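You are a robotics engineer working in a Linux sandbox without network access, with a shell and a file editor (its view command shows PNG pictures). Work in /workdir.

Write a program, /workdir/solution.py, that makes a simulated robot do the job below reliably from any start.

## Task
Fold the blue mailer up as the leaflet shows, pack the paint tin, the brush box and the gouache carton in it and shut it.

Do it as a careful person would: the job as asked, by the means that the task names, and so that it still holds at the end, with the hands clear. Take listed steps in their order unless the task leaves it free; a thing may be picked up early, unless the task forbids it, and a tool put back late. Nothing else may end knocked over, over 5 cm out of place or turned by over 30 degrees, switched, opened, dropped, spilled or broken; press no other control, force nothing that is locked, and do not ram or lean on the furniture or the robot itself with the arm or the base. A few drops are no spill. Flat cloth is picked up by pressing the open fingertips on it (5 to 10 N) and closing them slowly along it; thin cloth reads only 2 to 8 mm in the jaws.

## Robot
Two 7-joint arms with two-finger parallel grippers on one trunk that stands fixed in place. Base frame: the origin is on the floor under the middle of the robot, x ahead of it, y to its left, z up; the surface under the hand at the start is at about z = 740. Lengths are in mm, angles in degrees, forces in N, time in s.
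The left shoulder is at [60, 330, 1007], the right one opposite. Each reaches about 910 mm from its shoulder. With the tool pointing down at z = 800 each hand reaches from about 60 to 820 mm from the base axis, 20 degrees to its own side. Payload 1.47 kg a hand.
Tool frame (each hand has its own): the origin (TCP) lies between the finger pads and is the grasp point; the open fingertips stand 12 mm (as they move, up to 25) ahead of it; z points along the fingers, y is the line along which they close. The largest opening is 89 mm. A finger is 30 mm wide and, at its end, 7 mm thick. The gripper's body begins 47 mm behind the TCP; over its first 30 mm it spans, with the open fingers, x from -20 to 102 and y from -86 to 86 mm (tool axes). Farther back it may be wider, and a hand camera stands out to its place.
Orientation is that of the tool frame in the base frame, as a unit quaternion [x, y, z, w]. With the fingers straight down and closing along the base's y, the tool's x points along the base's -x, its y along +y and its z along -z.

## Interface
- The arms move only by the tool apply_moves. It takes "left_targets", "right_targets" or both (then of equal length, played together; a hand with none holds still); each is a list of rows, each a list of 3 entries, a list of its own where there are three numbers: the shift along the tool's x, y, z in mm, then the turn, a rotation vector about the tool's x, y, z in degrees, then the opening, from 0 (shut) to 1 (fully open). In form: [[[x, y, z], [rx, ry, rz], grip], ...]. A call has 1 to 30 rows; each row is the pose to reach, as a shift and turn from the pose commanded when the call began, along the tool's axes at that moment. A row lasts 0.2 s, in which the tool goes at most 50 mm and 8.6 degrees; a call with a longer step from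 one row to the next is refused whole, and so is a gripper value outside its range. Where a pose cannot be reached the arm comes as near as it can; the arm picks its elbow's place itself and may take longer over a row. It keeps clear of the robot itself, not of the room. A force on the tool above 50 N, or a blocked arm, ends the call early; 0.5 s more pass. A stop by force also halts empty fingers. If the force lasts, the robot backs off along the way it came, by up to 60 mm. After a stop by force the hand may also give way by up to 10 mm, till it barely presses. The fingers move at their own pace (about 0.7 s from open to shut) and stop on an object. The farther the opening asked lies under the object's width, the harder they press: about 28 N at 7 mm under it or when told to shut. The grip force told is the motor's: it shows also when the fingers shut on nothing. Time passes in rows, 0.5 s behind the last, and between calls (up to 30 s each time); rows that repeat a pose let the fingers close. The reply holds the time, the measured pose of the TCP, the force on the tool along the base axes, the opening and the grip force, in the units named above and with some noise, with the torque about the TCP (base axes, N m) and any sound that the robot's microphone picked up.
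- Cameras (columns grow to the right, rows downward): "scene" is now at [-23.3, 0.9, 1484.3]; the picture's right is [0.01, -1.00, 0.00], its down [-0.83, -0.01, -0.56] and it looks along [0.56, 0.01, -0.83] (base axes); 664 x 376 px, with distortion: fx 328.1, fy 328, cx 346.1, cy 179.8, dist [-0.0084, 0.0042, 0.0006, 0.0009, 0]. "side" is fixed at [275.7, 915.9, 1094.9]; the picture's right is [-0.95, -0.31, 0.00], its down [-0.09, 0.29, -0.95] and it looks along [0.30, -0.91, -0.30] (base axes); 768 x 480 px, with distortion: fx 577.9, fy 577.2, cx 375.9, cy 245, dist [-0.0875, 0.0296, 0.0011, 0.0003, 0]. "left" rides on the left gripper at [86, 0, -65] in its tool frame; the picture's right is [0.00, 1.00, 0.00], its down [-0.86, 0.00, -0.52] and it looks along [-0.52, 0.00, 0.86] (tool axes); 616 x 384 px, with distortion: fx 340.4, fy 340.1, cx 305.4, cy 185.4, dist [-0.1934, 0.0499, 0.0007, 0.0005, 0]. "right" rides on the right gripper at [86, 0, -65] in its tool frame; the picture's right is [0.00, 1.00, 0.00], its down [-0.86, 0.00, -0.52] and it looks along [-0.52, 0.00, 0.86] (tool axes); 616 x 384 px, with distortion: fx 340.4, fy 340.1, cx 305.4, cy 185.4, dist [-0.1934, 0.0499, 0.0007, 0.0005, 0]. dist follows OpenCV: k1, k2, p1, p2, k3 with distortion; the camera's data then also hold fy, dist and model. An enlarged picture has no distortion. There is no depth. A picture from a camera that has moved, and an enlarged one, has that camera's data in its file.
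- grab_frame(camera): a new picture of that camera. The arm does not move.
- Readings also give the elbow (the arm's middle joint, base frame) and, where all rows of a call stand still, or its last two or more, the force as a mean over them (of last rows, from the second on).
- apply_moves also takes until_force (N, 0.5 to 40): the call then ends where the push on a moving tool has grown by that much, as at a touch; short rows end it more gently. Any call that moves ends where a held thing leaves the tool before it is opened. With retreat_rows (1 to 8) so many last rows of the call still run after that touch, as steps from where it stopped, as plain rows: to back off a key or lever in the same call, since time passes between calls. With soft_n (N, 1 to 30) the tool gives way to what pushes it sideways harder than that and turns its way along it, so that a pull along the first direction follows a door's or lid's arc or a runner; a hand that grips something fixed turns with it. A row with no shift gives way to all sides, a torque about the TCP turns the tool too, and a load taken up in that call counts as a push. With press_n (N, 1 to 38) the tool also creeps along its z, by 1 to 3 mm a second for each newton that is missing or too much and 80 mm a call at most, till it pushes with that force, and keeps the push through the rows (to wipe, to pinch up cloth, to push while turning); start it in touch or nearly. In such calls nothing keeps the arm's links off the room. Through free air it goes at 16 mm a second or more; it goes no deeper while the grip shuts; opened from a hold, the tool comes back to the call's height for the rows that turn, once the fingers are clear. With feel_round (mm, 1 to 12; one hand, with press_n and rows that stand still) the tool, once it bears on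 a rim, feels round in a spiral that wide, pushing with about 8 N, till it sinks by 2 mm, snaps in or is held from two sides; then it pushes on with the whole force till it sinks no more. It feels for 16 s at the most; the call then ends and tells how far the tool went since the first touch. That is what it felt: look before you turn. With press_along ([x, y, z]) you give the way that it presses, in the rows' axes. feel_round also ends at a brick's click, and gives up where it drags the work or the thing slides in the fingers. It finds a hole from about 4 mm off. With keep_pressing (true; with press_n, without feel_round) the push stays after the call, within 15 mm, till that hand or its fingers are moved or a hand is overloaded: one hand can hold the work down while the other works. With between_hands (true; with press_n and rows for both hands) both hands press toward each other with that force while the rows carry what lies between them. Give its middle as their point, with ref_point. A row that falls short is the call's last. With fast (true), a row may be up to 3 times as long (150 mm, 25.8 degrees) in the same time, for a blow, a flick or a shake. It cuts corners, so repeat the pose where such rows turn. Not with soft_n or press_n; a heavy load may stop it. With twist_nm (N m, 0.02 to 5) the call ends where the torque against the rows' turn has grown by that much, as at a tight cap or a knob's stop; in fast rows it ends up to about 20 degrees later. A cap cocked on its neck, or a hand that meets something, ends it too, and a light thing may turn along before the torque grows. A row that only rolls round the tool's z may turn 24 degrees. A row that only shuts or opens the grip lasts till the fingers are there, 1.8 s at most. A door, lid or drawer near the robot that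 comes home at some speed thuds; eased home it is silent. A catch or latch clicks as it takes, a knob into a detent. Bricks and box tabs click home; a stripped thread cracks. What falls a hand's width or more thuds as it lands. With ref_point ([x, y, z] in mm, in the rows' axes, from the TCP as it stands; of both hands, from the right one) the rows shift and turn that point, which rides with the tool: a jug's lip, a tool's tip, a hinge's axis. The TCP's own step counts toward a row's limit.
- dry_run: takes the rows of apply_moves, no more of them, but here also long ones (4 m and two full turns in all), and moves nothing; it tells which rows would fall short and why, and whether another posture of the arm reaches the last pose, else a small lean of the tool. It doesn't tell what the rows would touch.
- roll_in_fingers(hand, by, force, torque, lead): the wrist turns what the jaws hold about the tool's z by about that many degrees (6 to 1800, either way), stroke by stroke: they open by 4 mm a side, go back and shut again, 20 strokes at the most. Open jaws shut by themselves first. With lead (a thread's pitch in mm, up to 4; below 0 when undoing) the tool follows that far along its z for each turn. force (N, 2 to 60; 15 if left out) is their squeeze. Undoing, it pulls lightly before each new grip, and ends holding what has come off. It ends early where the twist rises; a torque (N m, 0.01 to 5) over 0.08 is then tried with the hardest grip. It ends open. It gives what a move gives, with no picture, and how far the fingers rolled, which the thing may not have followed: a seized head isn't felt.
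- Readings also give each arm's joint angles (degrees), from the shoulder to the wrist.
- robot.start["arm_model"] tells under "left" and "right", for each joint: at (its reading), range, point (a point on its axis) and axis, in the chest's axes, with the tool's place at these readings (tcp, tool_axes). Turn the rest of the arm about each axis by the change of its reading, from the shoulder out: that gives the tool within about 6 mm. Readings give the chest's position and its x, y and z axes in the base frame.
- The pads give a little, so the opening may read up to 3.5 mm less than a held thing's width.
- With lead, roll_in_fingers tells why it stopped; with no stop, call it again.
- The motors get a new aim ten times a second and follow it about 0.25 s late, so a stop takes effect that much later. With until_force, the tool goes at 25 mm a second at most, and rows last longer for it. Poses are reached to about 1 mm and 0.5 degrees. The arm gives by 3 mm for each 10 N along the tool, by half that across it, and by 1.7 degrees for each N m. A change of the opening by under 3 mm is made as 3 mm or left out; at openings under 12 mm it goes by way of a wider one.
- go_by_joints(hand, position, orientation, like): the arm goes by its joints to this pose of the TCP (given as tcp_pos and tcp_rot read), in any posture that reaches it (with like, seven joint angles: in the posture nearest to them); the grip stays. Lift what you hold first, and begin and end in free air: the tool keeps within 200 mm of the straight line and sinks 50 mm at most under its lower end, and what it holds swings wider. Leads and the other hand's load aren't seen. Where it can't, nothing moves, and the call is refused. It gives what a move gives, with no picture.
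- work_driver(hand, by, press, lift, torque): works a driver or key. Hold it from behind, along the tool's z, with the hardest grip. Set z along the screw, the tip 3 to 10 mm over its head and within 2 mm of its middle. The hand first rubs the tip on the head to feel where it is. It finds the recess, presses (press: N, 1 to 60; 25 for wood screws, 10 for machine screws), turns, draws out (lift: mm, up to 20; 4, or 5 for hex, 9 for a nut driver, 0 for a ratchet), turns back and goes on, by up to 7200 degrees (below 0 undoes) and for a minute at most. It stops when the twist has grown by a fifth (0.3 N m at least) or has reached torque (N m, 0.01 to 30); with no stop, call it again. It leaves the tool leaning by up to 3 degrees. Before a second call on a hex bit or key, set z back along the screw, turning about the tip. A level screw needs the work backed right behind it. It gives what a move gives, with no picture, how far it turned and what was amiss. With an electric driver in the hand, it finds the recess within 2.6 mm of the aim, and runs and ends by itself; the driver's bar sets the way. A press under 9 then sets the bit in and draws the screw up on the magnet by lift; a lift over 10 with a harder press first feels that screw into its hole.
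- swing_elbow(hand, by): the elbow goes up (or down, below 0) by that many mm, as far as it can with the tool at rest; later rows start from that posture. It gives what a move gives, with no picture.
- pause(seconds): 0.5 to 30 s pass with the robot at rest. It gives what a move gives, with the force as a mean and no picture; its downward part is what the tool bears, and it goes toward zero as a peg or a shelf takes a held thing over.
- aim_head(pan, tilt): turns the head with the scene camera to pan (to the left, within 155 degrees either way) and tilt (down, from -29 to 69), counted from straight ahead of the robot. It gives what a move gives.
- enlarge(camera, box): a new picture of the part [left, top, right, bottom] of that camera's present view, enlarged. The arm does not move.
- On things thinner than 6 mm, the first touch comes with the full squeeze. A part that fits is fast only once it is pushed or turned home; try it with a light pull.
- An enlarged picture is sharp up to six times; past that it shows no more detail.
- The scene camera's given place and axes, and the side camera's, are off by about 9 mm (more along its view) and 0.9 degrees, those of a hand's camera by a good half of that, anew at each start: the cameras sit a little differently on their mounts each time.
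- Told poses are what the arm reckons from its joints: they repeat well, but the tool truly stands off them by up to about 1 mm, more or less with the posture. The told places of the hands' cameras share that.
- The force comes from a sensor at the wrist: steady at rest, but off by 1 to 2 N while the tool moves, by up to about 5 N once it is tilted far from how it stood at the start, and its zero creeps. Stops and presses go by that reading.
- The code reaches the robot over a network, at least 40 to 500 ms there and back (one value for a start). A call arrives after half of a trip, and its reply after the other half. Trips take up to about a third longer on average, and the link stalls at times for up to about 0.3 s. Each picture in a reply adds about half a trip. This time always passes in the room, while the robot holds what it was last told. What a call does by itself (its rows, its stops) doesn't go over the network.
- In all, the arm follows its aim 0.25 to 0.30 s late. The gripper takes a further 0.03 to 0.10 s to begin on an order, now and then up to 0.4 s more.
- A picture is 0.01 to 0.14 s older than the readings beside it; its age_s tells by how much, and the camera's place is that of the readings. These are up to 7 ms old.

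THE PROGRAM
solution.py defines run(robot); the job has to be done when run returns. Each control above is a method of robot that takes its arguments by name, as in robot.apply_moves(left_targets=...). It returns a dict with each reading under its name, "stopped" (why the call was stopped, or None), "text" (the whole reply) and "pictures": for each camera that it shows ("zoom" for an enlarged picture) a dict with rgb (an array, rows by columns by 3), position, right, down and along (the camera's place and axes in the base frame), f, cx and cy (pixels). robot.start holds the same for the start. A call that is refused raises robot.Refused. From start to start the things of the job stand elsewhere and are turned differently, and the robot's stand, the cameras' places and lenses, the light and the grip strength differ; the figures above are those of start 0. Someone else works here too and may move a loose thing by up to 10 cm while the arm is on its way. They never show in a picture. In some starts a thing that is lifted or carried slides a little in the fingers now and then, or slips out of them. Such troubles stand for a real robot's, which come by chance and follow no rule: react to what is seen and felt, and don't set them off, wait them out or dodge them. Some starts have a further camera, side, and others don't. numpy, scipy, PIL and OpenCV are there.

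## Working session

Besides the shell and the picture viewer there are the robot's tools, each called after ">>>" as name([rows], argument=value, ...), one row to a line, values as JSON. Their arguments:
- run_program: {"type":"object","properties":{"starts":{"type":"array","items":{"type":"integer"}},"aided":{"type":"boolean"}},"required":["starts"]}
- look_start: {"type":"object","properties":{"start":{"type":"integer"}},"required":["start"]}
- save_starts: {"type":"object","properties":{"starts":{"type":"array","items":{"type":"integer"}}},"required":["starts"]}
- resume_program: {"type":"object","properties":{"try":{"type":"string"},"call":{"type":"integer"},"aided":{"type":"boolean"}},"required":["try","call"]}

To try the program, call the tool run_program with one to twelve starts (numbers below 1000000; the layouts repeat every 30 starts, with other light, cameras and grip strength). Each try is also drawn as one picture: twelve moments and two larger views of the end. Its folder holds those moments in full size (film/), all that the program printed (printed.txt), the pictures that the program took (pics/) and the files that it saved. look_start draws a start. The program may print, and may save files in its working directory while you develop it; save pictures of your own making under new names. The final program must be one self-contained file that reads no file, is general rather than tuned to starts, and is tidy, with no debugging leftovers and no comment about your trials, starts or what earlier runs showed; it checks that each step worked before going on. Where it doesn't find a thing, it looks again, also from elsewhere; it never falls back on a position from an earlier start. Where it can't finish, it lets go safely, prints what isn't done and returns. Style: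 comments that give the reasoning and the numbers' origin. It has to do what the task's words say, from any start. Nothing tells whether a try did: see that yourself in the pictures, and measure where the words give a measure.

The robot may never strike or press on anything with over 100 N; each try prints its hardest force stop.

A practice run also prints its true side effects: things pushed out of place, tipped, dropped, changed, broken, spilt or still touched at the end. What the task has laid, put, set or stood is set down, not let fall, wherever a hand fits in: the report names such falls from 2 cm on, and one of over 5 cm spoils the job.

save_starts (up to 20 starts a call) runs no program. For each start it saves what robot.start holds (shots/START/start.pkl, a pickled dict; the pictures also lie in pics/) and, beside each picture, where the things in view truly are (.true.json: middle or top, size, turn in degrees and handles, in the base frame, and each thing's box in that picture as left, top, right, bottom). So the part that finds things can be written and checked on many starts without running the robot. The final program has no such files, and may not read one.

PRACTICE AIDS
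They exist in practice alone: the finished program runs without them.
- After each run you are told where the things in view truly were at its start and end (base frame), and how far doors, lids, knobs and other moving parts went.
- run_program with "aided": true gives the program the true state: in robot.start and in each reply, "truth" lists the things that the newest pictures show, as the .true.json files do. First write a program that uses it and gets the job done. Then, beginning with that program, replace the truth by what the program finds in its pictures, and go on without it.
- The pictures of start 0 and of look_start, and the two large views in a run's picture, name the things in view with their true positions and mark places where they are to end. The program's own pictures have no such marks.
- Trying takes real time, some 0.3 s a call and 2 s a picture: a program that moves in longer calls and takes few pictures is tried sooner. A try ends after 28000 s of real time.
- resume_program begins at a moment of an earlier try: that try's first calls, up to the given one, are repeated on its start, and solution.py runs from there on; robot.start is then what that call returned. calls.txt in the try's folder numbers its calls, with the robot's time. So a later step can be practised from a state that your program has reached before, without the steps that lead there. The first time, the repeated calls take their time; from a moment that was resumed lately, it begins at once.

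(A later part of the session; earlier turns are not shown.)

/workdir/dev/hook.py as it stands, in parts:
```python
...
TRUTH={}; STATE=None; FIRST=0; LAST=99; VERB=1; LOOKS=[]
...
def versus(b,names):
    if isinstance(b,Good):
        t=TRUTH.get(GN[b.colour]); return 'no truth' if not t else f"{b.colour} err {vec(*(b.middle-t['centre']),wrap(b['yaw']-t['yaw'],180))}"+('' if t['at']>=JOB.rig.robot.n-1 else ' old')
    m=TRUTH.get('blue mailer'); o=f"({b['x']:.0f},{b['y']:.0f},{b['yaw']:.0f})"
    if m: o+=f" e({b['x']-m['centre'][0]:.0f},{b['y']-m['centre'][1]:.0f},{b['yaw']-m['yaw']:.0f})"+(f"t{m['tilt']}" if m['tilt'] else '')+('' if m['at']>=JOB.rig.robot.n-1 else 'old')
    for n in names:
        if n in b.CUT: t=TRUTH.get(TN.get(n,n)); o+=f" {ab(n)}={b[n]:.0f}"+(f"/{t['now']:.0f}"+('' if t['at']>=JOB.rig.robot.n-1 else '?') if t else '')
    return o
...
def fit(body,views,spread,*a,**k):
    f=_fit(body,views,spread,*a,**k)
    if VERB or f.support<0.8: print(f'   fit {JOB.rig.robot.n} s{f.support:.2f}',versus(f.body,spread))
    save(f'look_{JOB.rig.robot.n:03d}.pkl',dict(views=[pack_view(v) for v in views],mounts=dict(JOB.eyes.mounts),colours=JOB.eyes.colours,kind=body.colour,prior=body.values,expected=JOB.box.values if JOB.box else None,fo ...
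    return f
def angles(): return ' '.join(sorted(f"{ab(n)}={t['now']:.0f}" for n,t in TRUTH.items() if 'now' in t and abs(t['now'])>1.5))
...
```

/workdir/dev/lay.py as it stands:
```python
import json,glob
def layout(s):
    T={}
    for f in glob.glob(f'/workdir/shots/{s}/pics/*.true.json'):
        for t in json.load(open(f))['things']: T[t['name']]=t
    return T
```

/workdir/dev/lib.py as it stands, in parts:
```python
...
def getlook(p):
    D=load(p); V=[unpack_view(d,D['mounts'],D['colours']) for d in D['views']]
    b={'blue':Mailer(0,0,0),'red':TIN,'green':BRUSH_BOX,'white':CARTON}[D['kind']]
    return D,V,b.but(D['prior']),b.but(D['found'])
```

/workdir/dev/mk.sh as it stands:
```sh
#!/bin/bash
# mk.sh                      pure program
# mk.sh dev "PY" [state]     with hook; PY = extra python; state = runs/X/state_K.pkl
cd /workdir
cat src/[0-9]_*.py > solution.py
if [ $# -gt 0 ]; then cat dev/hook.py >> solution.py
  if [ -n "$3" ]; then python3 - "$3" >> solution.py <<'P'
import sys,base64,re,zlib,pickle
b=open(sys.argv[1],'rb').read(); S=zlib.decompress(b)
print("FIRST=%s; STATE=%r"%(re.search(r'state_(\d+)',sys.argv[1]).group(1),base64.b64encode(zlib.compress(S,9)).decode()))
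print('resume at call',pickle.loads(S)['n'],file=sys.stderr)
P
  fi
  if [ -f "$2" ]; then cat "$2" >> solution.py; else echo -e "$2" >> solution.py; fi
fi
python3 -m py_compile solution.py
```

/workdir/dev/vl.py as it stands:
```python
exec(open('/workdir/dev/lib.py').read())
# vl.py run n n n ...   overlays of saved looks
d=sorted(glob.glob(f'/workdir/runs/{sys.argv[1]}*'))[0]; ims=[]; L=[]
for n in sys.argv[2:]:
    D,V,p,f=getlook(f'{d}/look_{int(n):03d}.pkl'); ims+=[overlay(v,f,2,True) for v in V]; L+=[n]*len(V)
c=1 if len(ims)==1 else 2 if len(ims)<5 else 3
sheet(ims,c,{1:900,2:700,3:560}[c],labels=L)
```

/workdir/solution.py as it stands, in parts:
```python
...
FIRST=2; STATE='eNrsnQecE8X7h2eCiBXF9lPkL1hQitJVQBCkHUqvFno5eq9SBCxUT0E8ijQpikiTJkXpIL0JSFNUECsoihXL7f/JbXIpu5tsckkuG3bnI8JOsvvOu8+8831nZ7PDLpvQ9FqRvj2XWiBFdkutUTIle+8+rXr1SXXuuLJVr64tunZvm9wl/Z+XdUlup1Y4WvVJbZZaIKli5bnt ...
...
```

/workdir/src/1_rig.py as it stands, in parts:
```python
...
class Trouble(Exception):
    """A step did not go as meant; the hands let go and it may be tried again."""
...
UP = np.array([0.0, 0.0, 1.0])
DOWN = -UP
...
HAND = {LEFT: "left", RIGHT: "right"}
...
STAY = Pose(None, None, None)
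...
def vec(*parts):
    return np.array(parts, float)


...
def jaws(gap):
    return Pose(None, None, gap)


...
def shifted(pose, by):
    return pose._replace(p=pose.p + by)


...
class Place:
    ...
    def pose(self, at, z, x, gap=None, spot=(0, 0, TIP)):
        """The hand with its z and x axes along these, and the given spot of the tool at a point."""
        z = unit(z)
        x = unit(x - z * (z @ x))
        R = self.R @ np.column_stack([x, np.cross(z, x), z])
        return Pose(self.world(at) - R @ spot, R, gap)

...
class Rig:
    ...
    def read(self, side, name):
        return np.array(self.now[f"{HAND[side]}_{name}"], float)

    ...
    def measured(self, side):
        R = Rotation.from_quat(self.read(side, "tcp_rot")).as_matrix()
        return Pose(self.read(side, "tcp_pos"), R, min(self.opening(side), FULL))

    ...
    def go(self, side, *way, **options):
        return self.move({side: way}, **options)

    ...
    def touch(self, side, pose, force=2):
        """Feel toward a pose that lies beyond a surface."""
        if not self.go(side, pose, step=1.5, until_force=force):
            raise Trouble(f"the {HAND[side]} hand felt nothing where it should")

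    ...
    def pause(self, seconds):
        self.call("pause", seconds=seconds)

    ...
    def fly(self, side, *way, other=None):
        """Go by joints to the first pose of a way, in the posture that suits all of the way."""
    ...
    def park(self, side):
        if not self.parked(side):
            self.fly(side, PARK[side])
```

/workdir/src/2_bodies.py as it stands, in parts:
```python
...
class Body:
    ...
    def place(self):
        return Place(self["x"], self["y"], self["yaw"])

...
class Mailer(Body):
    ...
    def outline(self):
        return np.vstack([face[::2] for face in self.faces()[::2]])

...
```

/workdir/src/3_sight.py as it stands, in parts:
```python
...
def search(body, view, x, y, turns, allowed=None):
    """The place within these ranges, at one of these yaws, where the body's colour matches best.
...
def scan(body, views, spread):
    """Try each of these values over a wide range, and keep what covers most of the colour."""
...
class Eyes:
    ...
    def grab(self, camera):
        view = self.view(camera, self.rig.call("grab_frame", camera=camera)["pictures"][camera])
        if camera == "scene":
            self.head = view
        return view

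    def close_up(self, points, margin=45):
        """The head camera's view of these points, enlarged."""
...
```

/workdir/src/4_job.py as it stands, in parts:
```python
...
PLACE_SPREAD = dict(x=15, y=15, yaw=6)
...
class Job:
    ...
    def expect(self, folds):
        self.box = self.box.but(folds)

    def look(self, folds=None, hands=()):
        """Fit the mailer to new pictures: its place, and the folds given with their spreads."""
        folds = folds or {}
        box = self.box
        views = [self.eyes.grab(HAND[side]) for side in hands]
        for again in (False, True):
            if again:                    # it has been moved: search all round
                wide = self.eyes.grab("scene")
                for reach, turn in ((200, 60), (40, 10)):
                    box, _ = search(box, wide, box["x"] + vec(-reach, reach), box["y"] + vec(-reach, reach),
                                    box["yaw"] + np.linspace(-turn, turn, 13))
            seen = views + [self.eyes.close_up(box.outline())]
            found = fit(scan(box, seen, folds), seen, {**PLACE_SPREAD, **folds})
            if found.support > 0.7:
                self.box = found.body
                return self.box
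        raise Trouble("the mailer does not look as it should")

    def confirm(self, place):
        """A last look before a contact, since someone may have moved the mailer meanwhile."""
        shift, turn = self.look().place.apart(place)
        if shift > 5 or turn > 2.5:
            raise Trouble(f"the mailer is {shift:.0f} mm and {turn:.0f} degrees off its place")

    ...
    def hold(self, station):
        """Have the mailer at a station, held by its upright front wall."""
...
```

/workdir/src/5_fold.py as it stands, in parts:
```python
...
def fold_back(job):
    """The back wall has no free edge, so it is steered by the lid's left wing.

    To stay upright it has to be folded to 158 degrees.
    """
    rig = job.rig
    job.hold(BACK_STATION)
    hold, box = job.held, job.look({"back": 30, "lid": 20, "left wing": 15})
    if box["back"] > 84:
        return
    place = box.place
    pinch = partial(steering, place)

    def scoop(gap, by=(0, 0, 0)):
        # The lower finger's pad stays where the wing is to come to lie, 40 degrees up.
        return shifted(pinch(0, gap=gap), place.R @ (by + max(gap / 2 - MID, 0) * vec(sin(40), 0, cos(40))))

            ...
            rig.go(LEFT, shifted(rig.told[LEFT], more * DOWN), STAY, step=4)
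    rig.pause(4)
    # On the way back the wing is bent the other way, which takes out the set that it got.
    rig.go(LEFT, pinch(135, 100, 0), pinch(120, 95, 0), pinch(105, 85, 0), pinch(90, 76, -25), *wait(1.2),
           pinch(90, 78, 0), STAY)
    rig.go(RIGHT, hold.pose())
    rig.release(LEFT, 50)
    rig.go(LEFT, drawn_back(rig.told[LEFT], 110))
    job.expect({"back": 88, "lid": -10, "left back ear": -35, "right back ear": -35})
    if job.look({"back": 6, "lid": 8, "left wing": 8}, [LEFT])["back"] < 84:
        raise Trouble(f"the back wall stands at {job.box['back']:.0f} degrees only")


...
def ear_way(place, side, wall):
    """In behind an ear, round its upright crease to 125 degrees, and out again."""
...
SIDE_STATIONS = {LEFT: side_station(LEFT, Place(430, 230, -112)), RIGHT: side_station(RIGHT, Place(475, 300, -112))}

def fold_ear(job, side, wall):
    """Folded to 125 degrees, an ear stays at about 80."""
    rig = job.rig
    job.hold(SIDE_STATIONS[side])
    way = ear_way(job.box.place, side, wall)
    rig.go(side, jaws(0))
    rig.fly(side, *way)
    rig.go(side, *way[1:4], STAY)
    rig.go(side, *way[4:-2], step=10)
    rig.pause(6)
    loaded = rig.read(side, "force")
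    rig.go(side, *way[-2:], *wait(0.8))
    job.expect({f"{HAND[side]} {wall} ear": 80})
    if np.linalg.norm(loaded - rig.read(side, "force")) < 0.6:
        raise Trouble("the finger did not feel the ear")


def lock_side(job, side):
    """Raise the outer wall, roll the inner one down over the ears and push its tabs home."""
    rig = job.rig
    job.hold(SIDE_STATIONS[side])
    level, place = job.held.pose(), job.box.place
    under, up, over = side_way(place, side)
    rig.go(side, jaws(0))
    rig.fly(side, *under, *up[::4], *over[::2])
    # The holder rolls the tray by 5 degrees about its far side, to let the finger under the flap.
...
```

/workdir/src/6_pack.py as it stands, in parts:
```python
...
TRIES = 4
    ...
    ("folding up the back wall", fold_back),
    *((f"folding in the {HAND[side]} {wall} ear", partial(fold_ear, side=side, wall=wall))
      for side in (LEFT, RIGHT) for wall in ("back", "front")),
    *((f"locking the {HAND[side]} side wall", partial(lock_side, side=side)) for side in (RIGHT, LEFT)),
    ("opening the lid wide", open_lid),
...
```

View /workdir/view/m.png

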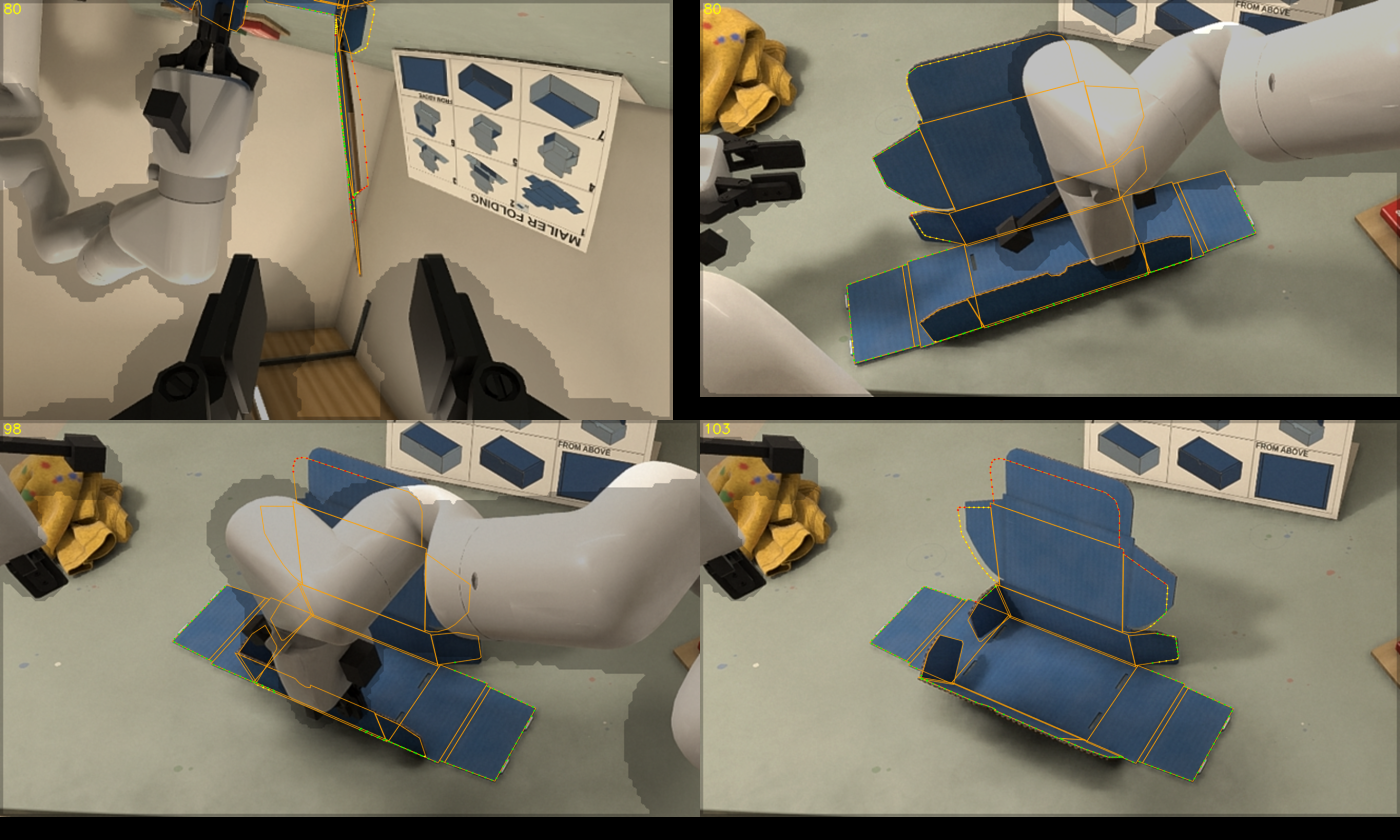

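```bash
cd /workdir; cat > dev/rf.py <<'P'
exec(open('/workdir/dev/lib.py').read())
# rf.py run n n ...  refit saved looks with the present code, head view only
TN={'front':'front wall','back':'back wall','flap':'tuck flap','left wing':'left lid wing','right wing':'right lid wing'}
ab=lambda n:''.join(w[0] for w in n.split()).upper() if ' ' in n else n
d=sorted(glob.glob(f'/workdir/runs/{sys.argv[1]}*'))[0]
for n in sys.argv[2:]:
    D,V,p,f=getlook(f'{d}/look_{int(n):03d}.pkl'); V=V[-1:]; T=D['truth']; t0=time.time()
    sp={**{k:4 for k in p.CUT if k!='base'},**D['spread']}
    F=fit(p,V,sp); b=F.body; m=T['blue mailer']
    print(n,f"s{F.support:.2f} e({b['x']-m['centre'][0]:.0f},{b['y']-m['centre'][1]:.0f},{b['yaw']-m['yaw']:.0f})",*[f"{ab(k)}={b[k]:.0f}/{T[TN.get(k,k)]['now']:.0f}±{F.doubt[k]:.1f}" for k in sp if TN.get(k,k) in T and (abs(b[k])>2 or abs(T[TN.get(k,k)]['now'])>2)],f'{time.time()-t0:.1f}s')
P
export OMP_NUM_THREADS=1; python3 dev/rf.py 055 52 55 59 60 80 83 98 103
```

```text
52 s1.00 e(0,0,-0) front=57/56±0.7 0.1s
55 s0.89 e(0,0,-0) front=57/56±1.1 0.1s
59 s0.95 e(2,1,0) front=90/89±3.9 0.1s
60 s0.95 e(2,1,0) front=90/89±3.9 0.1s
80 s0.91 e(2,1,0) front=90/89±3.9 back=85/88±2.6 lid=-12/-16±4.3 LBE=-30/-28±1.4 RBE=-35/-28±4.0 0.1s
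83 s0.96 e(3,1,0) front=90/89±3.9 back=86/84±1.9 lid=-19/-17±2.8 LBE=-35/-28±4.0 LW=-6/-1±4.0 RBE=-35/-28±4.0 0.1s
98 s0.96 e(2,1,0) front=90/90±4.0 back=84/83±1.8 lid=-19/-18±2.8 LFE=80/79±4.0 LBE=80/80±4.0 LW=-6/-1±4.0 RBE=-35/-28±4.0 0.1s
103 s0.92 e(2,1,0) front=60/60±0.6 back=83/83±1.2 lid=-19/-18±1.9 LFE=80/79±4.0 LBE=80/80±3.9 LW=-2/-1±1.5 RBE=-35/-28±3.8 0.1s
```

```bash
cd /workdir; python3 - <<'P'
s=open('src/4_job.py').read()
a=s.index('    def look(self'); b=s.index('    def confirm')
s=s[:a]+'''    def look(self, folds=None):
        """Fit the mailer to a new picture.  Any crease may have crept by a few degrees; the folds
        given, each with its spread, are in doubt and are sought widely."""
        folds, box = folds or {}, self.box
        spread = {**PLACE_SPREAD, **{name: 4 for name in box.CUT if name != "base"}, **folds}
        for again in (False, True):
            if again:                    # it has been moved: search all round
                wide = self.eyes.grab("scene")
                for reach, turn in ((200, 60), (40, 10)):
                    box, _ = search(box, wide, box["x"] + vec(-reach, reach), box["y"] + vec(-reach, reach),
                                    box["yaw"] + np.linspace(-turn, turn, 13))
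            views = [self.eyes.close_up(box.outline())]
            found = fit(scan(box, views, folds), views, spread)
            if found.support > 0.7:
                self.box = found.body
                return self.box
        raise Trouble("the mailer does not look as it should")

'''+s[b:]
open('src/4_job.py','w').write(s)
s=open('src/5_fold.py').read()
s=s.replace('''    job.expect({"back": 88, "lid": -10, "left back ear": -35, "right back ear": -35})
    if job.look({"back": 6, "lid": 8, "left wing": 8}, [LEFT])["back"] < 84:''','''    job.expect({"back": 86, "lid": -15, "left back ear": -28, "right back ear": -28})
    if job.look({"back": 6, "lid": 8, "left wing": 8})["back"] < 78:''').replace('if box["back"] > 84:','if box["back"] > 78:')
a=s.index('def fold_ear(job'); b=s.index('def lock_side')
s=s[:a]+'''def fold_ears(job, side):
    """Folded to 135 degrees, an ear stays at about 80."""
    rig = job.rig
    job.hold(SIDE_STATIONS[side])
    ears = {wall: f"{HAND[side]} {wall} ear" for wall in ("back", "front")}
    rig.go(side, jaws(0))
    for wall, ear in ears.items():
        way = ear_way(job.box.place, side, wall)
        rig.fly(side, *way)
        rig.go(side, *way[1:4], STAY)
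        rig.go(side, *way[4:-2], step=10)
        rig.pause(6)
        rig.go(side, *way[-2:])
        job.expect({ear: 80})
    rig.park(side)
    box = job.look({ear: 35 for ear in ears.values()})
    if min(box[ear] for ear in ears.values()) < 55:
        raise Trouble("an ear still stands out")


'''+s[b:]
open('src/5_fold.py','w').write(s)
s=open('src/6_pack.py').read()
s=s.replace('''    *((f"folding in the {HAND[side]} {wall} ear", partial(fold_ear, side=side, wall=wall))
      for side in (LEFT, RIGHT) for wall in ("back", "front")),
''','''    *((f"folding in the {HAND[side]} ears", partial(fold_ears, side=side)) for side in (LEFT, RIGHT)),
''')
open('src/6_pack.py','w').write(s)
s=open('dev/hook.py').read()
s=s.replace("        if n in b.CUT: t=","        if n in b.CUT and (names[n]!=4 or abs(b[n]-TRUTH.get(TN.get(n,n),{'now':b[n]})['now'])>6 and TRUTH[TN.get(n,n)]['at']>=JOB.rig.robot.n-1): t=")
open('dev/hook.py','w').write(s)
P
dev/mk.sh dev "FIRST=4; LAST=8; TRIES=1" runs/055_start0/state_5.pkl
```

```text
resume at call 95
```

>>> resume_program(try="055_start0", call=95, aided=true)

```text
start 0: the program ran to its end; ended at 336 s after 49 calls; force stops 0; side effects: none; picture: runs/056_start0/film.png
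truly, at the start (base frame, mm): blue mailer middle [510.0, 226.0, 741.0], turned -120.0 degrees; paint tin middle [546.0, -226.0, 757.0], turned -57.0 degrees; blue mailer inside top [514.0, 224.0, 743.0], turned -120.0 degrees; brush box middle [480.0, -268.0, 757.0], turned -57.0 degrees; gouache carton middle [424.0, -304.0, 757.0], turned -57.0 degrees; blue mailer right front ear middle [365.0, 163.0, 741.0], turned to -0.0 degrees (shut 90.0, open 0.0); blue mailer right outer wall middle [441.0, 107.0, 741.0], turned to 0.0 degrees (shut 90.0, open 0.0); blue mailer right wall top middle [422.0, 74.0, 741.0], turned to 0.0 degrees (shut 90.0, open 0.0); blue mailer front wall middle [427.0, 274.0, 741.0], turned to 0.0 degrees (shut 90.0, open 0.0); goods board middle [487.0, -264.0, 744.0], turned -57.0 degrees; blue mailer right inner wall middle [404.0, 42.0, 741.0], turned to 0.0 degrees (shut 90.0, open 0.0); blue mailer right back ear middle [529.0, 69.0, 741.0], turned to 0.0 degrees (shut 90.0, open 0.0); blue mailer back wall middle [594.0, 178.0, 741.0], turned to -0.0 degrees (shut 90.0, open 0.0); blue mailer left front ear middle [492.0, 384.0, 741.0], turned to -0.0 degrees (shut 90.0, open 0.0); blue mailer left outer wall middle [579.0, 346.0, 741.0], turned to 0.0 degrees (shut 90.0, open 0.0); blue mailer right lid wing middle [617.0, 29.0, 741.0], turned to 0.0 degrees (shut 90.0, open 0.0)
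truly, at the end (base frame, mm): blue mailer middle [467.0, 303.0, 741.0], turned -112.0 degrees; paint tin middle [546.0, -226.0, 757.0], turned -57.0 degrees; blue mailer inside top [471.0, 302.0, 743.0], turned -112.0 degrees; brush box middle [480.0, -268.0, 757.0], turned -57.0 degrees; gouache carton middle [424.0, -304.0, 757.0], turned -57.0 degrees; blue mailer left front ear middle [472.0, 415.0, 778.0], turned to 79.0 degrees (shut 90.0, open 0.0); blue mailer left lid wing middle [602.0, 375.0, 864.0], turned to -1.4 degrees (shut 90.0, open 0.0); blue mailer front wall middle [407.0, 328.0, 776.0], turned to 83.5 degrees (shut 90.0, open 0.0); blue mailer left back ear middle [543.0, 385.0, 778.0], turned to 80.1 degrees (shut 90.0, open 0.0); goods board middle [487.0, -264.0, 744.0], turned -57.0 degrees; blue mailer left outer wall middle [520.0, 431.0, 742.0], turned to 0.0 degrees (shut 90.0, open 0.0); blue mailer left wall top middle [534.0, 466.0, 742.0], turned to -0.0 degrees (shut 90.0, open 0.0); blue mailer left inner wall middle [549.0, 500.0, 742.0], turned to -0.0 degrees (shut 90.0, open 0.0); blue mailer lid middle [556.0, 267.0, 864.0], turned to -20.0 degrees (shut 90.0, open 0.0); blue mailer tuck flap middle [593.0, 251.0, 945.0], turned to 0.1 degrees (shut 90.0, open 0.0); blue mailer back wall middle [528.0, 278.0, 776.0], turned to 83.5 degrees (shut 90.0, open 0.0)
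truly, parts that move: blue mailer right front ear turns from 90 (shut) to 0 (open) degrees: -0 at the start, -0 to 138.6 on the way, 89.6 at the end; blue mailer right outer wall turns from 90 (shut) to 0 (open) degrees: 0 at the start, 0 to 90 on the way, 89.7 at the end; blue mailer right wall top turns from 90 (shut) to 0 (open) degrees: 0 at the start, 0 to 89.2 on the way, 79.6 at the end; blue mailer front wall turns from 90 (shut) to 0 (open) degrees: 0 at the start, 0 to 102.8 on the way, 83.5 at the end; blue mailer right inner wall turns from 90 (shut) to 0 (open) degrees: 0 at the start, 0 to 102.7 on the way, 99.7 at the end; blue mailer right back ear turns from 90 (shut) to 0 (open) degrees: 0 at the start, -27.9 to 142.2 on the way, 89.5 at the end; blue mailer back wall turns from 90 (shut) to 0 (open) degrees: -0 at the start, -0 to 87.7 on the way, 83.5 at the end; blue mailer left front ear turns from 90 (shut) to 0 (open) degrees: -0 at the start, -0.3 to 137.2 on the way, 79 at the end
   fit 98 s0.97 (476,298,-112) e(2,1,0) RBE=-35/-28
   fit 103 s0.90 (476,298,-112) e(1,1,0) front=60/60
   fit 106 s0.89 (476,297,-112) e(1,0,0)
   fit 110 s0.90 (479,301,-112) e(4,1,0)t2
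   fit 123 s0.97 (478,301,-112) e(3,1,-0)t1 RFE=80/81 RBE=95/84
== 4 olding in the right ears n=123 t=290 
   fit 140 s0.94 (479,301,-112) e(4,1,-0)t1 lid=-22/-18? ROW=90/90? RWT=90/79 RIW=90/100
Trouble in locking the right side wall: the tabs did not click home.
Not done: locking the right side wall, locking the left side wall, opening the lid wide.
BW=84 FW=84 LBE=80 LFE=79 RBE=90 RFE=90 RIW=100 ROW=90 RWT=80 lid=-20
```

```bash
cd /workdir; cat runs/056_start0/trace.txt | cut -c1-190 | sed -n '8,50p'; export OMP_NUM_THREADS=1;  python3 dev/vl.py 056_start0 140; grep -E "^(sq|push|down|free|over)" runs/040_start0/printed.txt | cut -c1-200
```

```text
105 apply 240s |l -68,-89,92 F0,0,1 g60 | BW=83 FW=60 LBE=80 LFE=79 lid=-18 @1,-1,1 -0
107 apply 242s |l -68,-74,43 F-0,0,0 g60 | BW=83 FW=60 LBE=80 LFE=79 lid=-18 @1,-1,1 -0
108 apply 244s |l -68,-74,43 F-0,1,1 g3 | BW=81 FW=73 LBE=80 LFE=79 lid=-18 @-0,-1,2 -0
109 apply 248s |l -70,-63,48 F-0,-0,1 g3 | BW=82 FW=88 LBE=80 LFE=79 lid=-18 @-3,-3,3 -0 t2
111 apply 250s |l -66,-64,48 F-0,1,0 g3 | BW=82 FW=88 LBE=80 LFE=79 lid=-18 @2,-4,3 -0 t2
112 go_by 254s |l -66,-65,48 F0,0,0 g3 |r 204,117,86 F-0,0,-1 g0 | BW=82 FW=88 LBE=80 LFE=79 RBE=-27 @2,-4,3 -0 t2
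113 apply 255s |l -66,-65,48 F0,1,0 g3 |r 139,117,13 F0,0,-1 g0 | BW=82 FW=88 LBE=80 LFE=79 RBE=-27 @2,-4,3 -0 t2
114 apply 260s |l -66,-64,47 F-1,1,0 g3 |r 72,19,12 F1,-1,-0 g0 | BW=84 FW=88 LBE=80 LFE=79 RBE=142 @1,-3,3 -0 t1
115 pause 267s |l -66,-65,47 F-0,1,1 g3 |r 72,19,13 F1,-1,-0 g0 | BW=84 FW=88 LBE=80 LFE=79 RBE=142 @1,-3,3 -0 t1
116 apply 269s |l -66,-65,47 F-0,0,1 g3 |r 204,23,55 F0,1,-1 g0 | FW=88 LBE=80 LFE=79 RBE=84 @2,-4,3 -0 t1
117 go_by 271s |l -66,-65,48 F0,1,1 g3 |r 204,-89,86 F1,0,-1 g0 | BW=84 FW=88 LBE=80 LFE=79 @2,-4,3 -0 t1
118 apply 273s |l -66,-65,48 F0,0,1 g3 |r 140,-89,12 F0,0,-1 g0 | BW=84 FW=88 LBE=80 LFE=79 RBE=84 @2,-4,3 -0 t1
119 apply 277s |l -66,-65,47 F-1,0,1 g3 |r 72,-19,12 F1,1,-1 g0 | BW=84 FW=88 LBE=80 LFE=79 RBE=84 RFE=139 @1,-4,3 -0 t1
120 pause 283s |l -66,-65,47 F-0,-0,1 g3 |r 72,-19,12 F1,1,-1 g0 | BW=84 FW=88 LBE=80 LFE=79 RBE=84 RFE=138 @1,-4,3 -0 t1
121 apply 286s |l -66,-65,48 F0,-0,1 g3 |r 203,-23,56 F-0,1,-1 g0 | BW=84 FW=88 LBE=80 LFE=79 RBE=84 RFE=81 @2,-4,3 -0 t1
122 go_by 290s |l -66,-65,48 F0,-0,1 g3 | BW=84 FW=88 LBE=80 LFE=79 RBE=84 RFE=81 lid=-18 @2,-4,3 -0 t1
124 apply 291s |l -66,-64,48 F0,-0,1 g3 | BW=84 FW=88 LBE=80 LFE=79 RBE=84 RFE=81 lid=-18 @2,-3,3 0 t1
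125 go_by 295s |l -66,-64,48 F0,-0,1 g3 |r 279,-15,85 F0,0,-1 g0 | BW=84 FW=88 LBE=80 LFE=79 RFE=81 @2,-3,3 0 t1
126 apply 296s |l -71,-64,51 F-0,0,1 g3 |r 274,-14,8 F0,1,-1 g0 | BW=84 FW=88 LBE=80 LFE=79 LOW=5 @1,-3,11 0 t5
127 apply 298s |l -71,-64,51 F-0,0,1 g3 |r 237,-15,7 F0,0,-1 g0 | BW=84 FW=88 LBE=80 LFE=79 LOW=5 RBE=84 RFE=81 @1,-3,11 0 t5
128 apply 300s |l -67,-65,48 F-2,0,1 g3 |r 237,-15,7 F1,1,-1 g0 | BW=84 FW=88 LBE=80 LFE=79 RBE=84 RFE=81 RIW=4 ROW=8 RWT=4 @1,-3,3 0 t1
129 apply 304s |l -66,-64,48 F-1,-0,1 g3 |r 109,-15,124 F1,1,-1 g0 | FW=88 LBE=80 LFE=79 RBE=89 RFE=89 RIW=6 ROW=85 RWT=7 @2,-3,3 0 t1
130 apply 308s |l -66,-64,48 F0,1,-1 g3 |r 96,-15,68 F0,-0,1 g75 | BW=83 FW=88 LBE=80 LFE=79 RBE=89 RFE=89 RIW=12 ROW=88 RWT=80 @2,-3,3 0 t1
131 apply 310s |l -66,-64,48 F0,0,-0 g3 |r 99,-15,25 F-1,0,1 g75 | BW=84 FW=89 LBE=80 LFE=79 RBE=89 RFE=89 RIW=50 ROW=88 RWT=88 @2,-3,3 0 t1
132 apply 312s |l -66,-64,48 F2,1,1 g3 |r 99,-15,25 F-2,-1,-1 g31 | BW=84 FW=88 LBE=80 LFE=79 RBE=89 RFE=90 RIW=75 ROW=89 RWT=89 @3,-3,4 0 t1
133 apply 314s |l -65,-64,48 F4,1,2 g3 |r 98,-15,26 F-3,-1,-0 g21 | BW=84 FW=88 LBE=80 LFE=79 RBE=89 RFE=90 RIW=82 ROW=89 RWT=85 @3,-3,4 0 t1
134 apply 316s |l -66,-64,48 F2,0,0 g3 |r 99,-14,25 F-2,-1,0 g16 | BW=84 FW=88 LBE=80 LFE=79 RBE=90 RFE=90 RIW=98 ROW=89 RWT=74 @2,-3,3 0 t1
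135 apply 318s |l -67,-64,48 F-2,-0,-0 g3 |r 100,-14,24 F3,0,1 g10 | BW=84 FW=88 LBE=80 LFE=79 RBE=90 RFE=90 RIW=103 ROW=90 RWT=76 @1,-2,3 0 t1
136 apply 320s |l -68,-64,47 F-3,-0,-1 g3 |r 99,-14,19 F4,0,3 g10 | BW=84 FW=89 LBE=80 LFE=79 RBE=90 RFE=90 RIW=100 ROW=90 RWT=79 @-0,-3,3 0 t1
137 apply 322s |l -66,-64,48 F0,0,0 g3 |r 100,-14,19 F0,-0,-0 g27 | BW=84 FW=88 LBE=80 LFE=79 RBE=90 RFE=90 RIW=100 ROW=90 RWT=79 @2,-3,3 0 t1
138 apply 325s |l -66,-64,48 F0,-0,1 g3 |r 149,-55,134 F0,-0,-1 g27 | BW=84 FW=88 LBE=80 LFE=79 RFE=90 RIW=100 ROW=90 RWT=79 @1,-3,3 0 t1
139 go_by 328s |l -66,-64,48 F-0,0,1 g3 | BW=84 FW=88 LBE=80 LFE=79 RFE=90 RIW=100 RWT=79 @2,-3,3 0 t1
141 apply 330s |l -65,-77,43 F1,1,1 g3 | BW=84 FW=84 LBE=80 LFE=79 RFE=90 RIW=100 RWT=80 @2,-4,12 0 t10
142 apply 331s |l -65,-78,43 F0,1,1 g60 | BW=84 FW=84 LBE=80 LFE=79 RFE=90 RIW=100 RWT=80 @3,-12,1 0
143 apply 332s |l -65,-93,132 F0,1,0 g60 | BW=84 FW=84 LBE=80 LFE=79 RFE=90 RIW=100 RWT=80 lid=-20 @3,-12,1 0
144 go_by 336s | BW=84 FW=84 LBE=80 LFE=79 lid=-20 @3,-12,1 0
down | BW=88 FW=89 LFE=83 LIW=4 LOW=8 LWT=4 RBE=90 RFE=90 RIW=97 ROW=90 RWT=83 | [459, 151, 743] -72 t1 | l -237,-15,7 F-1,1,-1 | r 46,-61,48 F2,-1,0
over | FW=89 LBE=89 LFE=89 LIW=11 LOW=88 LWT=81 RFE=90 RIW=97 ROW=90 RWT=83 | [460, 151, 743] -72 t1 | l -96,-15,68 F0,-0,3 | r 45,-61,47 F-0,0,-1
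down | FW=89 LBE=89 LFE=90 LIW=40 LOW=89 LWT=98 RBE=90 RFE=90 RIW=97 ROW=90 RWT=83 | [460, 151, 743] -72 t1 | l -99,-15,26 F1,1,2 | r 45,-61,47 F-0,-1,-2
sq g=9.7/2N | FW=89 LBE=90 LFE=90 LIW=104 LOW=90 LWT=77 RBE=90 RFE=90 RIW=97 ROW=90 RWT=83 | [460, 150, 743] -72 t1 | l -99,-15,25 F-2,0,0 | r 46,-61,48 F2,-1,-1
push g=10.0/2N | FW=90 LBE=90 LFE=90 LIW=98 LOW=90 LWT=82 RBE=90 RFE=90 RIW=97 ROW=90 RWT=83 | [460, 150, 743] -72 t1 | l -100,-15,17 F-1,1,0 | r 46,-61,48 F2,-1,-1
free | FW=90 LBE=90 LFE=90 LIW=97 LOW=90 LWT=82 RFE=90 RIW=97 ROW=90 RWT=83 | [460, 150, 743] -72 t1 | l -99,-16,106 F1,0,1 | r 46,-61,47 F-0,-0,-1
```

View /workdir/view/m.png

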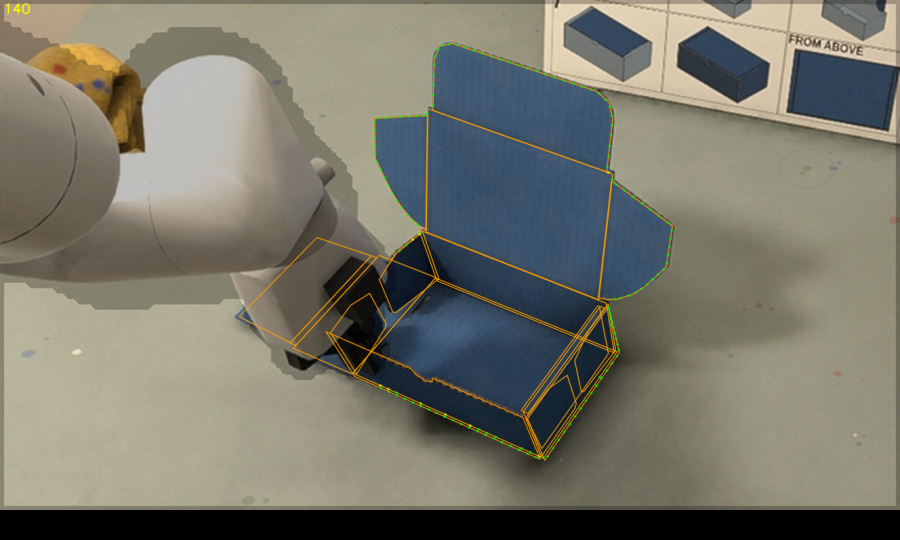

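```bash
cd /workdir; grep -n -i "heard\|click" runs/0[234]*/printed.txt | cut -c1-170 | head -20; grep -n -B3 -A3 -i "heard" runs/039_start0/printed.txt | cut -c1-220 | head -30; grep -n "heard" dev/base.py
```

```text
runs/039_start0/printed.txt:39:   NOTE heard: click, click 161.4
36-13 g=17.6/17N | BW=85 FW=89 LOW=1 LWT=1 RBE=90 RFE=90 RIW=93 RLW=-1 ROW=89 RWT=78 | [489, 269, 742] -110 t0 | l -44,-62,47 F3,1,-0 | r 97,-15,26 F-2,-1,1
37-   STOP stopped in row 5 (right hand): the held thing left the tool; the commanded pose is now the measured one
38-10 g=10.5/1N | BW=85 FW=89 LWT=1 RBE=90 RFE=90 RIW=101 RLW=-1 ROW=90 RWT=78 | [490, 271, 742] -110 t1 | l -46,-62,47 F-1,-0,0 | r 99,-15,25 F1,-0,-0
39:   NOTE heard: click, click 161.4
40-3 g=10.0/1N | BW=88 FW=89 L=-13 RBE=90 RFE=90 RIW=99 RLW=-1 ROW=90 RWT=80 | [490, 271, 742] -110 t1 | l -46,-62,47 F-0,0,-0 | r 99,-15,22 F1,-1,2
41-3 g=10.0/2N | BW=88 FW=89 L=-13 RBE=90 RFE=90 RIW=98 RLW=-1 ROW=90 RWT=81 | [490, 271, 742] -110 t0 | l -46,-62,47 F0,0,-1 | r 99,-15,19 F0,-0,2
42-3 g=10.0/1N | BW=88 FW=89 L=-13 RBE=90 RFE=90 RIW=98 RLW=-1 ROW=90 RWT=82 | [490, 271, 742] -110 t0 | l -46,-62,47 F0,0,-1 | r 99,-15,16 F0,-0,1
```

```bash
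cd /workdir; grep -n "NOTE" dev/base.py runs/040_start0/solution.py | cut -c1-260; sed -n 26,48p runs/039_start0/printed.txt | cut -c1-200; grep -n "def side" -A16 runs/039_start0/solution.py | tail -9 | cut -c1-220
```

```text
dev/base.py:108:            if ('hardest press' in l and l!=getattr(s,'hp','')) or 'sound' in l or 'hear' in l or 'click' in l: print('   NOTE',l[:150],s.last['time_s'])
runs/040_start0/solution.py:97:            if ('hardest press' in l and l!=getattr(s,'hp','')) or 'sound' in l or 'hear' in l or 'click' in l: print('   NOTE',l[:150],s.last['time_s'])
rel | BW=86 FW=90 L=-12 RBE=-38 RFE=81 | [489, 270, 743] -110 t1 | l -45,-62,47 F-0,0,0 | r 205,-23,45 F1,1,-0
ear 1 | BW=86 FW=89 L=-12 RBE=139 RFE=81 RLW=-1 | [490, 271, 742] -110 t1 | l -45,-62,47 F-1,0,0 | r 72,19,13 F1,-0,-1
rel | BW=86 FW=90 RBE=82 RFE=81 RLW=-1 | [489, 270, 742] -110 t0 | l -45,-62,47 F-1,-0,0 | r 205,23,46 F0,0,-1
under | BW=86 FW=90 L=-13 LBE=-38 LOW=2 LWT=2 RFE=81 | [491, 271, 753] -110 t5 | l -49,-61,54 F1,-1,4 | r 236,-15,7 F0,0,-0
down | BW=86 FW=90 L=-13 LOW=1 LWT=1 RBE=82 RFE=81 RIW=4 ROW=7 RWT=4 | [489, 271, 742] -110 t0 | l -45,-62,47 F-0,-1,1 | r 237,-15,7 F1,1,-1
up | BW=84 FW=90 LOW=1 LWT=1 RBE=88 RFE=89 RIW=6 RLW=-1 ROW=84 RWT=7 | [489, 270, 742] -110 t0 | l -45,-61,47 F-0,-0,0 | r 109,-15,125 F1,1,-1
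over | BW=84 FW=90 L=-13 RBE=89 RFE=90 RIW=11 RLW=-1 ROW=89 RWT=78 | [490, 271, 742] -110 t0 | l -45,-61,47 F0,0,-0 | r 96,-15,68 F0,-0,1
down | BW=85 FW=90 LWT=1 RBE=90 RFE=90 RIW=44 RLW=-1 ROW=88 RWT=93 | [490, 270, 742] -110 t0 | l -45,-61,47 F1,-0,-1 | r 99,-15,26 F-0,-1,2
30 g=30.0/1N | BW=85 FW=90 LWT=1 RBE=90 RFE=90 RIW=69 RLW=-1 ROW=89 RWT=94 | [489, 269, 743] -110 t1 | l -44,-61,47 F3,0,0 | r 98,-15,25 F-3,-0,-0
18 g=21.6/12N | BW=85 FW=89 L=-13 LOW=1 RBE=89 RFE=90 RIW=79 RLW=-1 ROW=89 RWT=87 | [489, 268, 743] -110 t1 | l -43,-61,47 F5,1,-0 | r 97,-16,26 F-4,-1,0
13 g=17.6/17N | BW=85 FW=89 LOW=1 LWT=1 RBE=90 RFE=90 RIW=93 RLW=-1 ROW=89 RWT=78 | [489, 269, 742] -110 t0 | l -44,-62,47 F3,1,-0 | r 97,-15,26 F-2,-1,1
   STOP stopped in row 5 (right hand): the held thing left the tool; the commanded pose is now the measured one
10 g=10.5/1N | BW=85 FW=89 LWT=1 RBE=90 RFE=90 RIW=101 RLW=-1 ROW=90 RWT=78 | [490, 271, 742] -110 t1 | l -46,-62,47 F-1,-0,0 | r 99,-15,25 F1,-0,-0
   NOTE heard: click, click 161.4
3 g=10.0/1N | BW=88 FW=89 L=-13 RBE=90 RFE=90 RIW=99 RLW=-1 ROW=90 RWT=80 | [490, 271, 742] -110 t1 | l -46,-62,47 F-0,0,-0 | r 99,-15,22 F1,-1,2
3 g=10.0/2N | BW=88 FW=89 L=-13 RBE=90 RFE=90 RIW=98 RLW=-1 ROW=90 RWT=81 | [490, 271, 742] -110 t0 | l -46,-62,47 F0,0,-1 | r 99,-15,19 F0,-0,2
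3 g=10.0/1N | BW=88 FW=89 L=-13 RBE=90 RFE=90 RIW=98 RLW=-1 ROW=90 RWT=82 | [490, 271, 742] -110 t0 | l -46,-62,47 F0,0,-1 | r 99,-15,16 F0,-0,1
3 g=10.0/2N | BW=88 FW=90 L=-13 RBE=90 RFE=90 RIW=97 RLW=-1 ROW=90 RWT=83 | [489, 271, 742] -110 t0 | l -46,-62,47 F-0,-0,-1 | r 98,-15,14 F0,-0,2
open | BW=88 FW=90 L=-13 RBE=90 RFE=90 RIW=97 RLW=-1 ROW=90 RWT=83 | [489, 271, 742] -110 t1 | l -46,-62,47 F0,-0,0 | r 99,-15,12 F0,-1,-0
243-def run(robot):
244-    b=Bot(robot); front(b)
245-    grab(b); back(b); M=FOLD
246-    b.joints('right',*side_tool(M,1,220,-100,70,46)[:2])
247-    ear(b,'right',M,1,-1); ear(b,'right',M,1,1)
248-    side(b,'right','left',M,1,-45); h='right'
249-    for g in (30,18,13,10):
250-        b.go(h,(None,None,g/FULL),S,S,S,S); rep(b,M,f'{g} '+st(b,h))
251-    for d in (3,3,3,3):
```

```bash
cd /workdir; cat > /tmp/x.py <<'P'
def exp(job):
    rig=job.rig; side=RIGHT; place=job.box.place
    for s in HAND: rig.told[s]=rig.measured(s)
    rig.told[LEFT]=rig.told[LEFT]._replace(gap=0); rig.told[RIGHT]=rig.told[RIGHT]._replace(gap=27)
    rig.go(side,shifted(rig.told[side],85*UP)); rig.go(side,jaws(0))
    P=lambda w: place.pose((99,-15,w),DOWN,vec(0,-1,0),0)
    rig.go(side,P(80),STAY); rig.touch(side,P(60))
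    for i in range(5): rig.go(side,shifted(rig.told[side],1.5*DOWN),STAY,STAY); print(i,rig.read(side,'force'),angles())
    rig.go(side,P(90),STAY); print(angles())
STEPS=[('x',exp)]; FIRST=0; TRIES=1
P
dev/mk.sh dev /tmp/x.py runs/056_start0/state_5.pkl
```

```text
resume at call 123
```

>>> resume_program(try="056_start0", call=137, aided=true)

```text
start 0: the program ran to its end; ended at 337 s after 10 calls; force stops 0; side effects: kit mailer front is still touched; picture: runs/057_start0/film.png
truly, at the start (base frame, mm): blue mailer middle [510.0, 226.0, 741.0], turned -120.0 degrees; paint tin middle [546.0, -226.0, 757.0], turned -57.0 degrees; blue mailer inside top [514.0, 224.0, 743.0], turned -120.0 degrees; brush box middle [480.0, -268.0, 757.0], turned -57.0 degrees; gouache carton middle [424.0, -304.0, 757.0], turned -57.0 degrees; blue mailer right front ear middle [365.0, 163.0, 741.0], turned to -0.0 degrees (shut 90.0, open 0.0); blue mailer right outer wall middle [441.0, 107.0, 741.0], turned to 0.0 degrees (shut 90.0, open 0.0); blue mailer right wall top middle [422.0, 74.0, 741.0], turned to 0.0 degrees (shut 90.0, open 0.0); blue mailer front wall middle [427.0, 274.0, 741.0], turned to 0.0 degrees (shut 90.0, open 0.0); goods board middle [487.0, -264.0, 744.0], turned -57.0 degrees; blue mailer right inner wall middle [404.0, 42.0, 741.0], turned to 0.0 degrees (shut 90.0, open 0.0); blue mailer right back ear middle [529.0, 69.0, 741.0], turned to 0.0 degrees (shut 90.0, open 0.0); blue mailer back wall middle [594.0, 178.0, 741.0], turned to -0.0 degrees (shut 90.0, open 0.0); blue mailer left front ear middle [492.0, 384.0, 741.0], turned to -0.0 degrees (shut 90.0, open 0.0); blue mailer left outer wall middle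 [579.0, 346.0, 741.0], turned to 0.0 degrees (shut 90.0, open 0.0); blue mailer right lid wing middle [617.0, 29.0, 741.0], turned to 0.0 degrees (shut 90.0, open 0.0)
truly, at the end (base frame, mm): blue mailer middle [476.0, 301.0, 743.0], turned -112.0 degrees; paint tin middle [546.0, -226.0, 757.0], turned -57.0 degrees; blue mailer inside top [479.0, 299.0, 744.0], turned -112.0 degrees; brush box middle [480.0, -268.0, 757.0], turned -57.0 degrees; gouache carton middle [424.0, -304.0, 757.0], turned -57.0 degrees; blue mailer right inner wall middle [433.0, 194.0, 812.0], turned to 63.2 degrees (shut 90.0, open 0.0); blue mailer left front ear middle [483.0, 411.0, 778.0], turned to 79.0 degrees (shut 90.0, open 0.0); blue mailer front wall middle [418.0, 324.0, 778.0], turned to 88.9 degrees (shut 90.0, open 0.0); blue mailer right wall top middle [421.0, 163.0, 798.0], turned to 49.5 degrees (shut 90.0, open 0.0); blue mailer right front ear middle [406.0, 219.0, 776.0], turned to 85.9 degrees (shut 90.0, open 0.0); blue mailer right outer wall middle [429.0, 184.0, 768.0], turned to 49.7 degrees (shut 90.0, open 0.0); blue mailer right back ear middle [472.0, 191.0, 777.0], turned to 83.7 degrees (shut 90.0, open 0.0); blue mailer right lid wing middle [518.0, 156.0, 865.0], turned to 0.1 degrees (shut 90.0, open 0.0); blue mailer left back ear middle [549.0, 384.0, 779.0], turned to 80.1 degrees (shut 90.0, open 0.0); blue mailer left outer wall middle [527.0, 429.0, 744.0], turned to 0.3 degrees (shut 90.0, open 0.0); blue mailer left wall top middle [541.0, 464.0, 745.0], turned to -0.0 degrees (shut 90.0, open 0.0)
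truly, parts that move: blue mailer right front ear turns from 90 (shut) to 0 (open) degrees: -0 at the start, -0 to 138.6 on the way, 85.9 at the end; blue mailer right outer wall turns from 90 (shut) to 0 (open) degrees: 0 at the start, 0 to 90.3 on the way, 49.7 at the end; blue mailer right wall top turns from 90 (shut) to 0 (open) degrees: 0 at the start, 0 to 88.6 on the way, 49.5 at the end; blue mailer front wall turns from 90 (shut) to 0 (open) degrees: 0 at the start, 0 to 89.6 on the way, 88.9 at the end; blue mailer right inner wall turns from 90 (shut) to 0 (open) degrees: 0 at the start, 0 to 107.8 on the way, 63.2 at the end; blue mailer right back ear turns from 90 (shut) to 0 (open) degrees: 0 at the start, -27.8 to 142.2 on the way, 83.7 at the end; blue mailer back wall turns from 90 (shut) to 0 (open) degrees: -0 at the start, -0 to 85 on the way, 85 at the end; blue mailer left front ear turns from 90 (shut) to 0 (open) degrees: -0 at the start, -0 to 79.3 on the way, 79 at the end
0 [-0.8  0.   2.6] BW=84 FW=90 LBE=80 LFE=79 RBE=88 RFE=87 RIW=66 ROW=51 RWT=51 lid=-19
1 [-1.   0.5  3.4] BW=84 FW=90 LBE=80 LFE=79 RBE=88 RFE=87 RIW=66 ROW=51 RWT=51 lid=-19
2 [-1.   0.2  4.6] BW=84 FW=90 LBE=80 LFE=79 RBE=90 RFE=87 RIW=66 ROW=52 RWT=51 lid=-19
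3 [-0.4  0.6  6.8] BW=84 FW=90 LBE=80 LFE=79 RBE=90 RFE=87 RIW=66 ROW=52 RWT=51 lid=-19
4 [-0.7  0.2  7.9] BW=85 FW=90 LBE=80 LFE=79 RBE=92 RFE=87 RIW=66 ROW=53 RWT=51 lid=-19
BW=85 FW=89 LBE=80 LFE=79 RBE=84 RFE=86 RIW=63 ROW=50 RWT=50 lid=-19
== 0 x n=133 t=337 
The mailer is folded, packed and shut.
BW=85 FW=89 LBE=80 LFE=79 RBE=84 RFE=86 RIW=63 ROW=50 RWT=50 lid=-19
```

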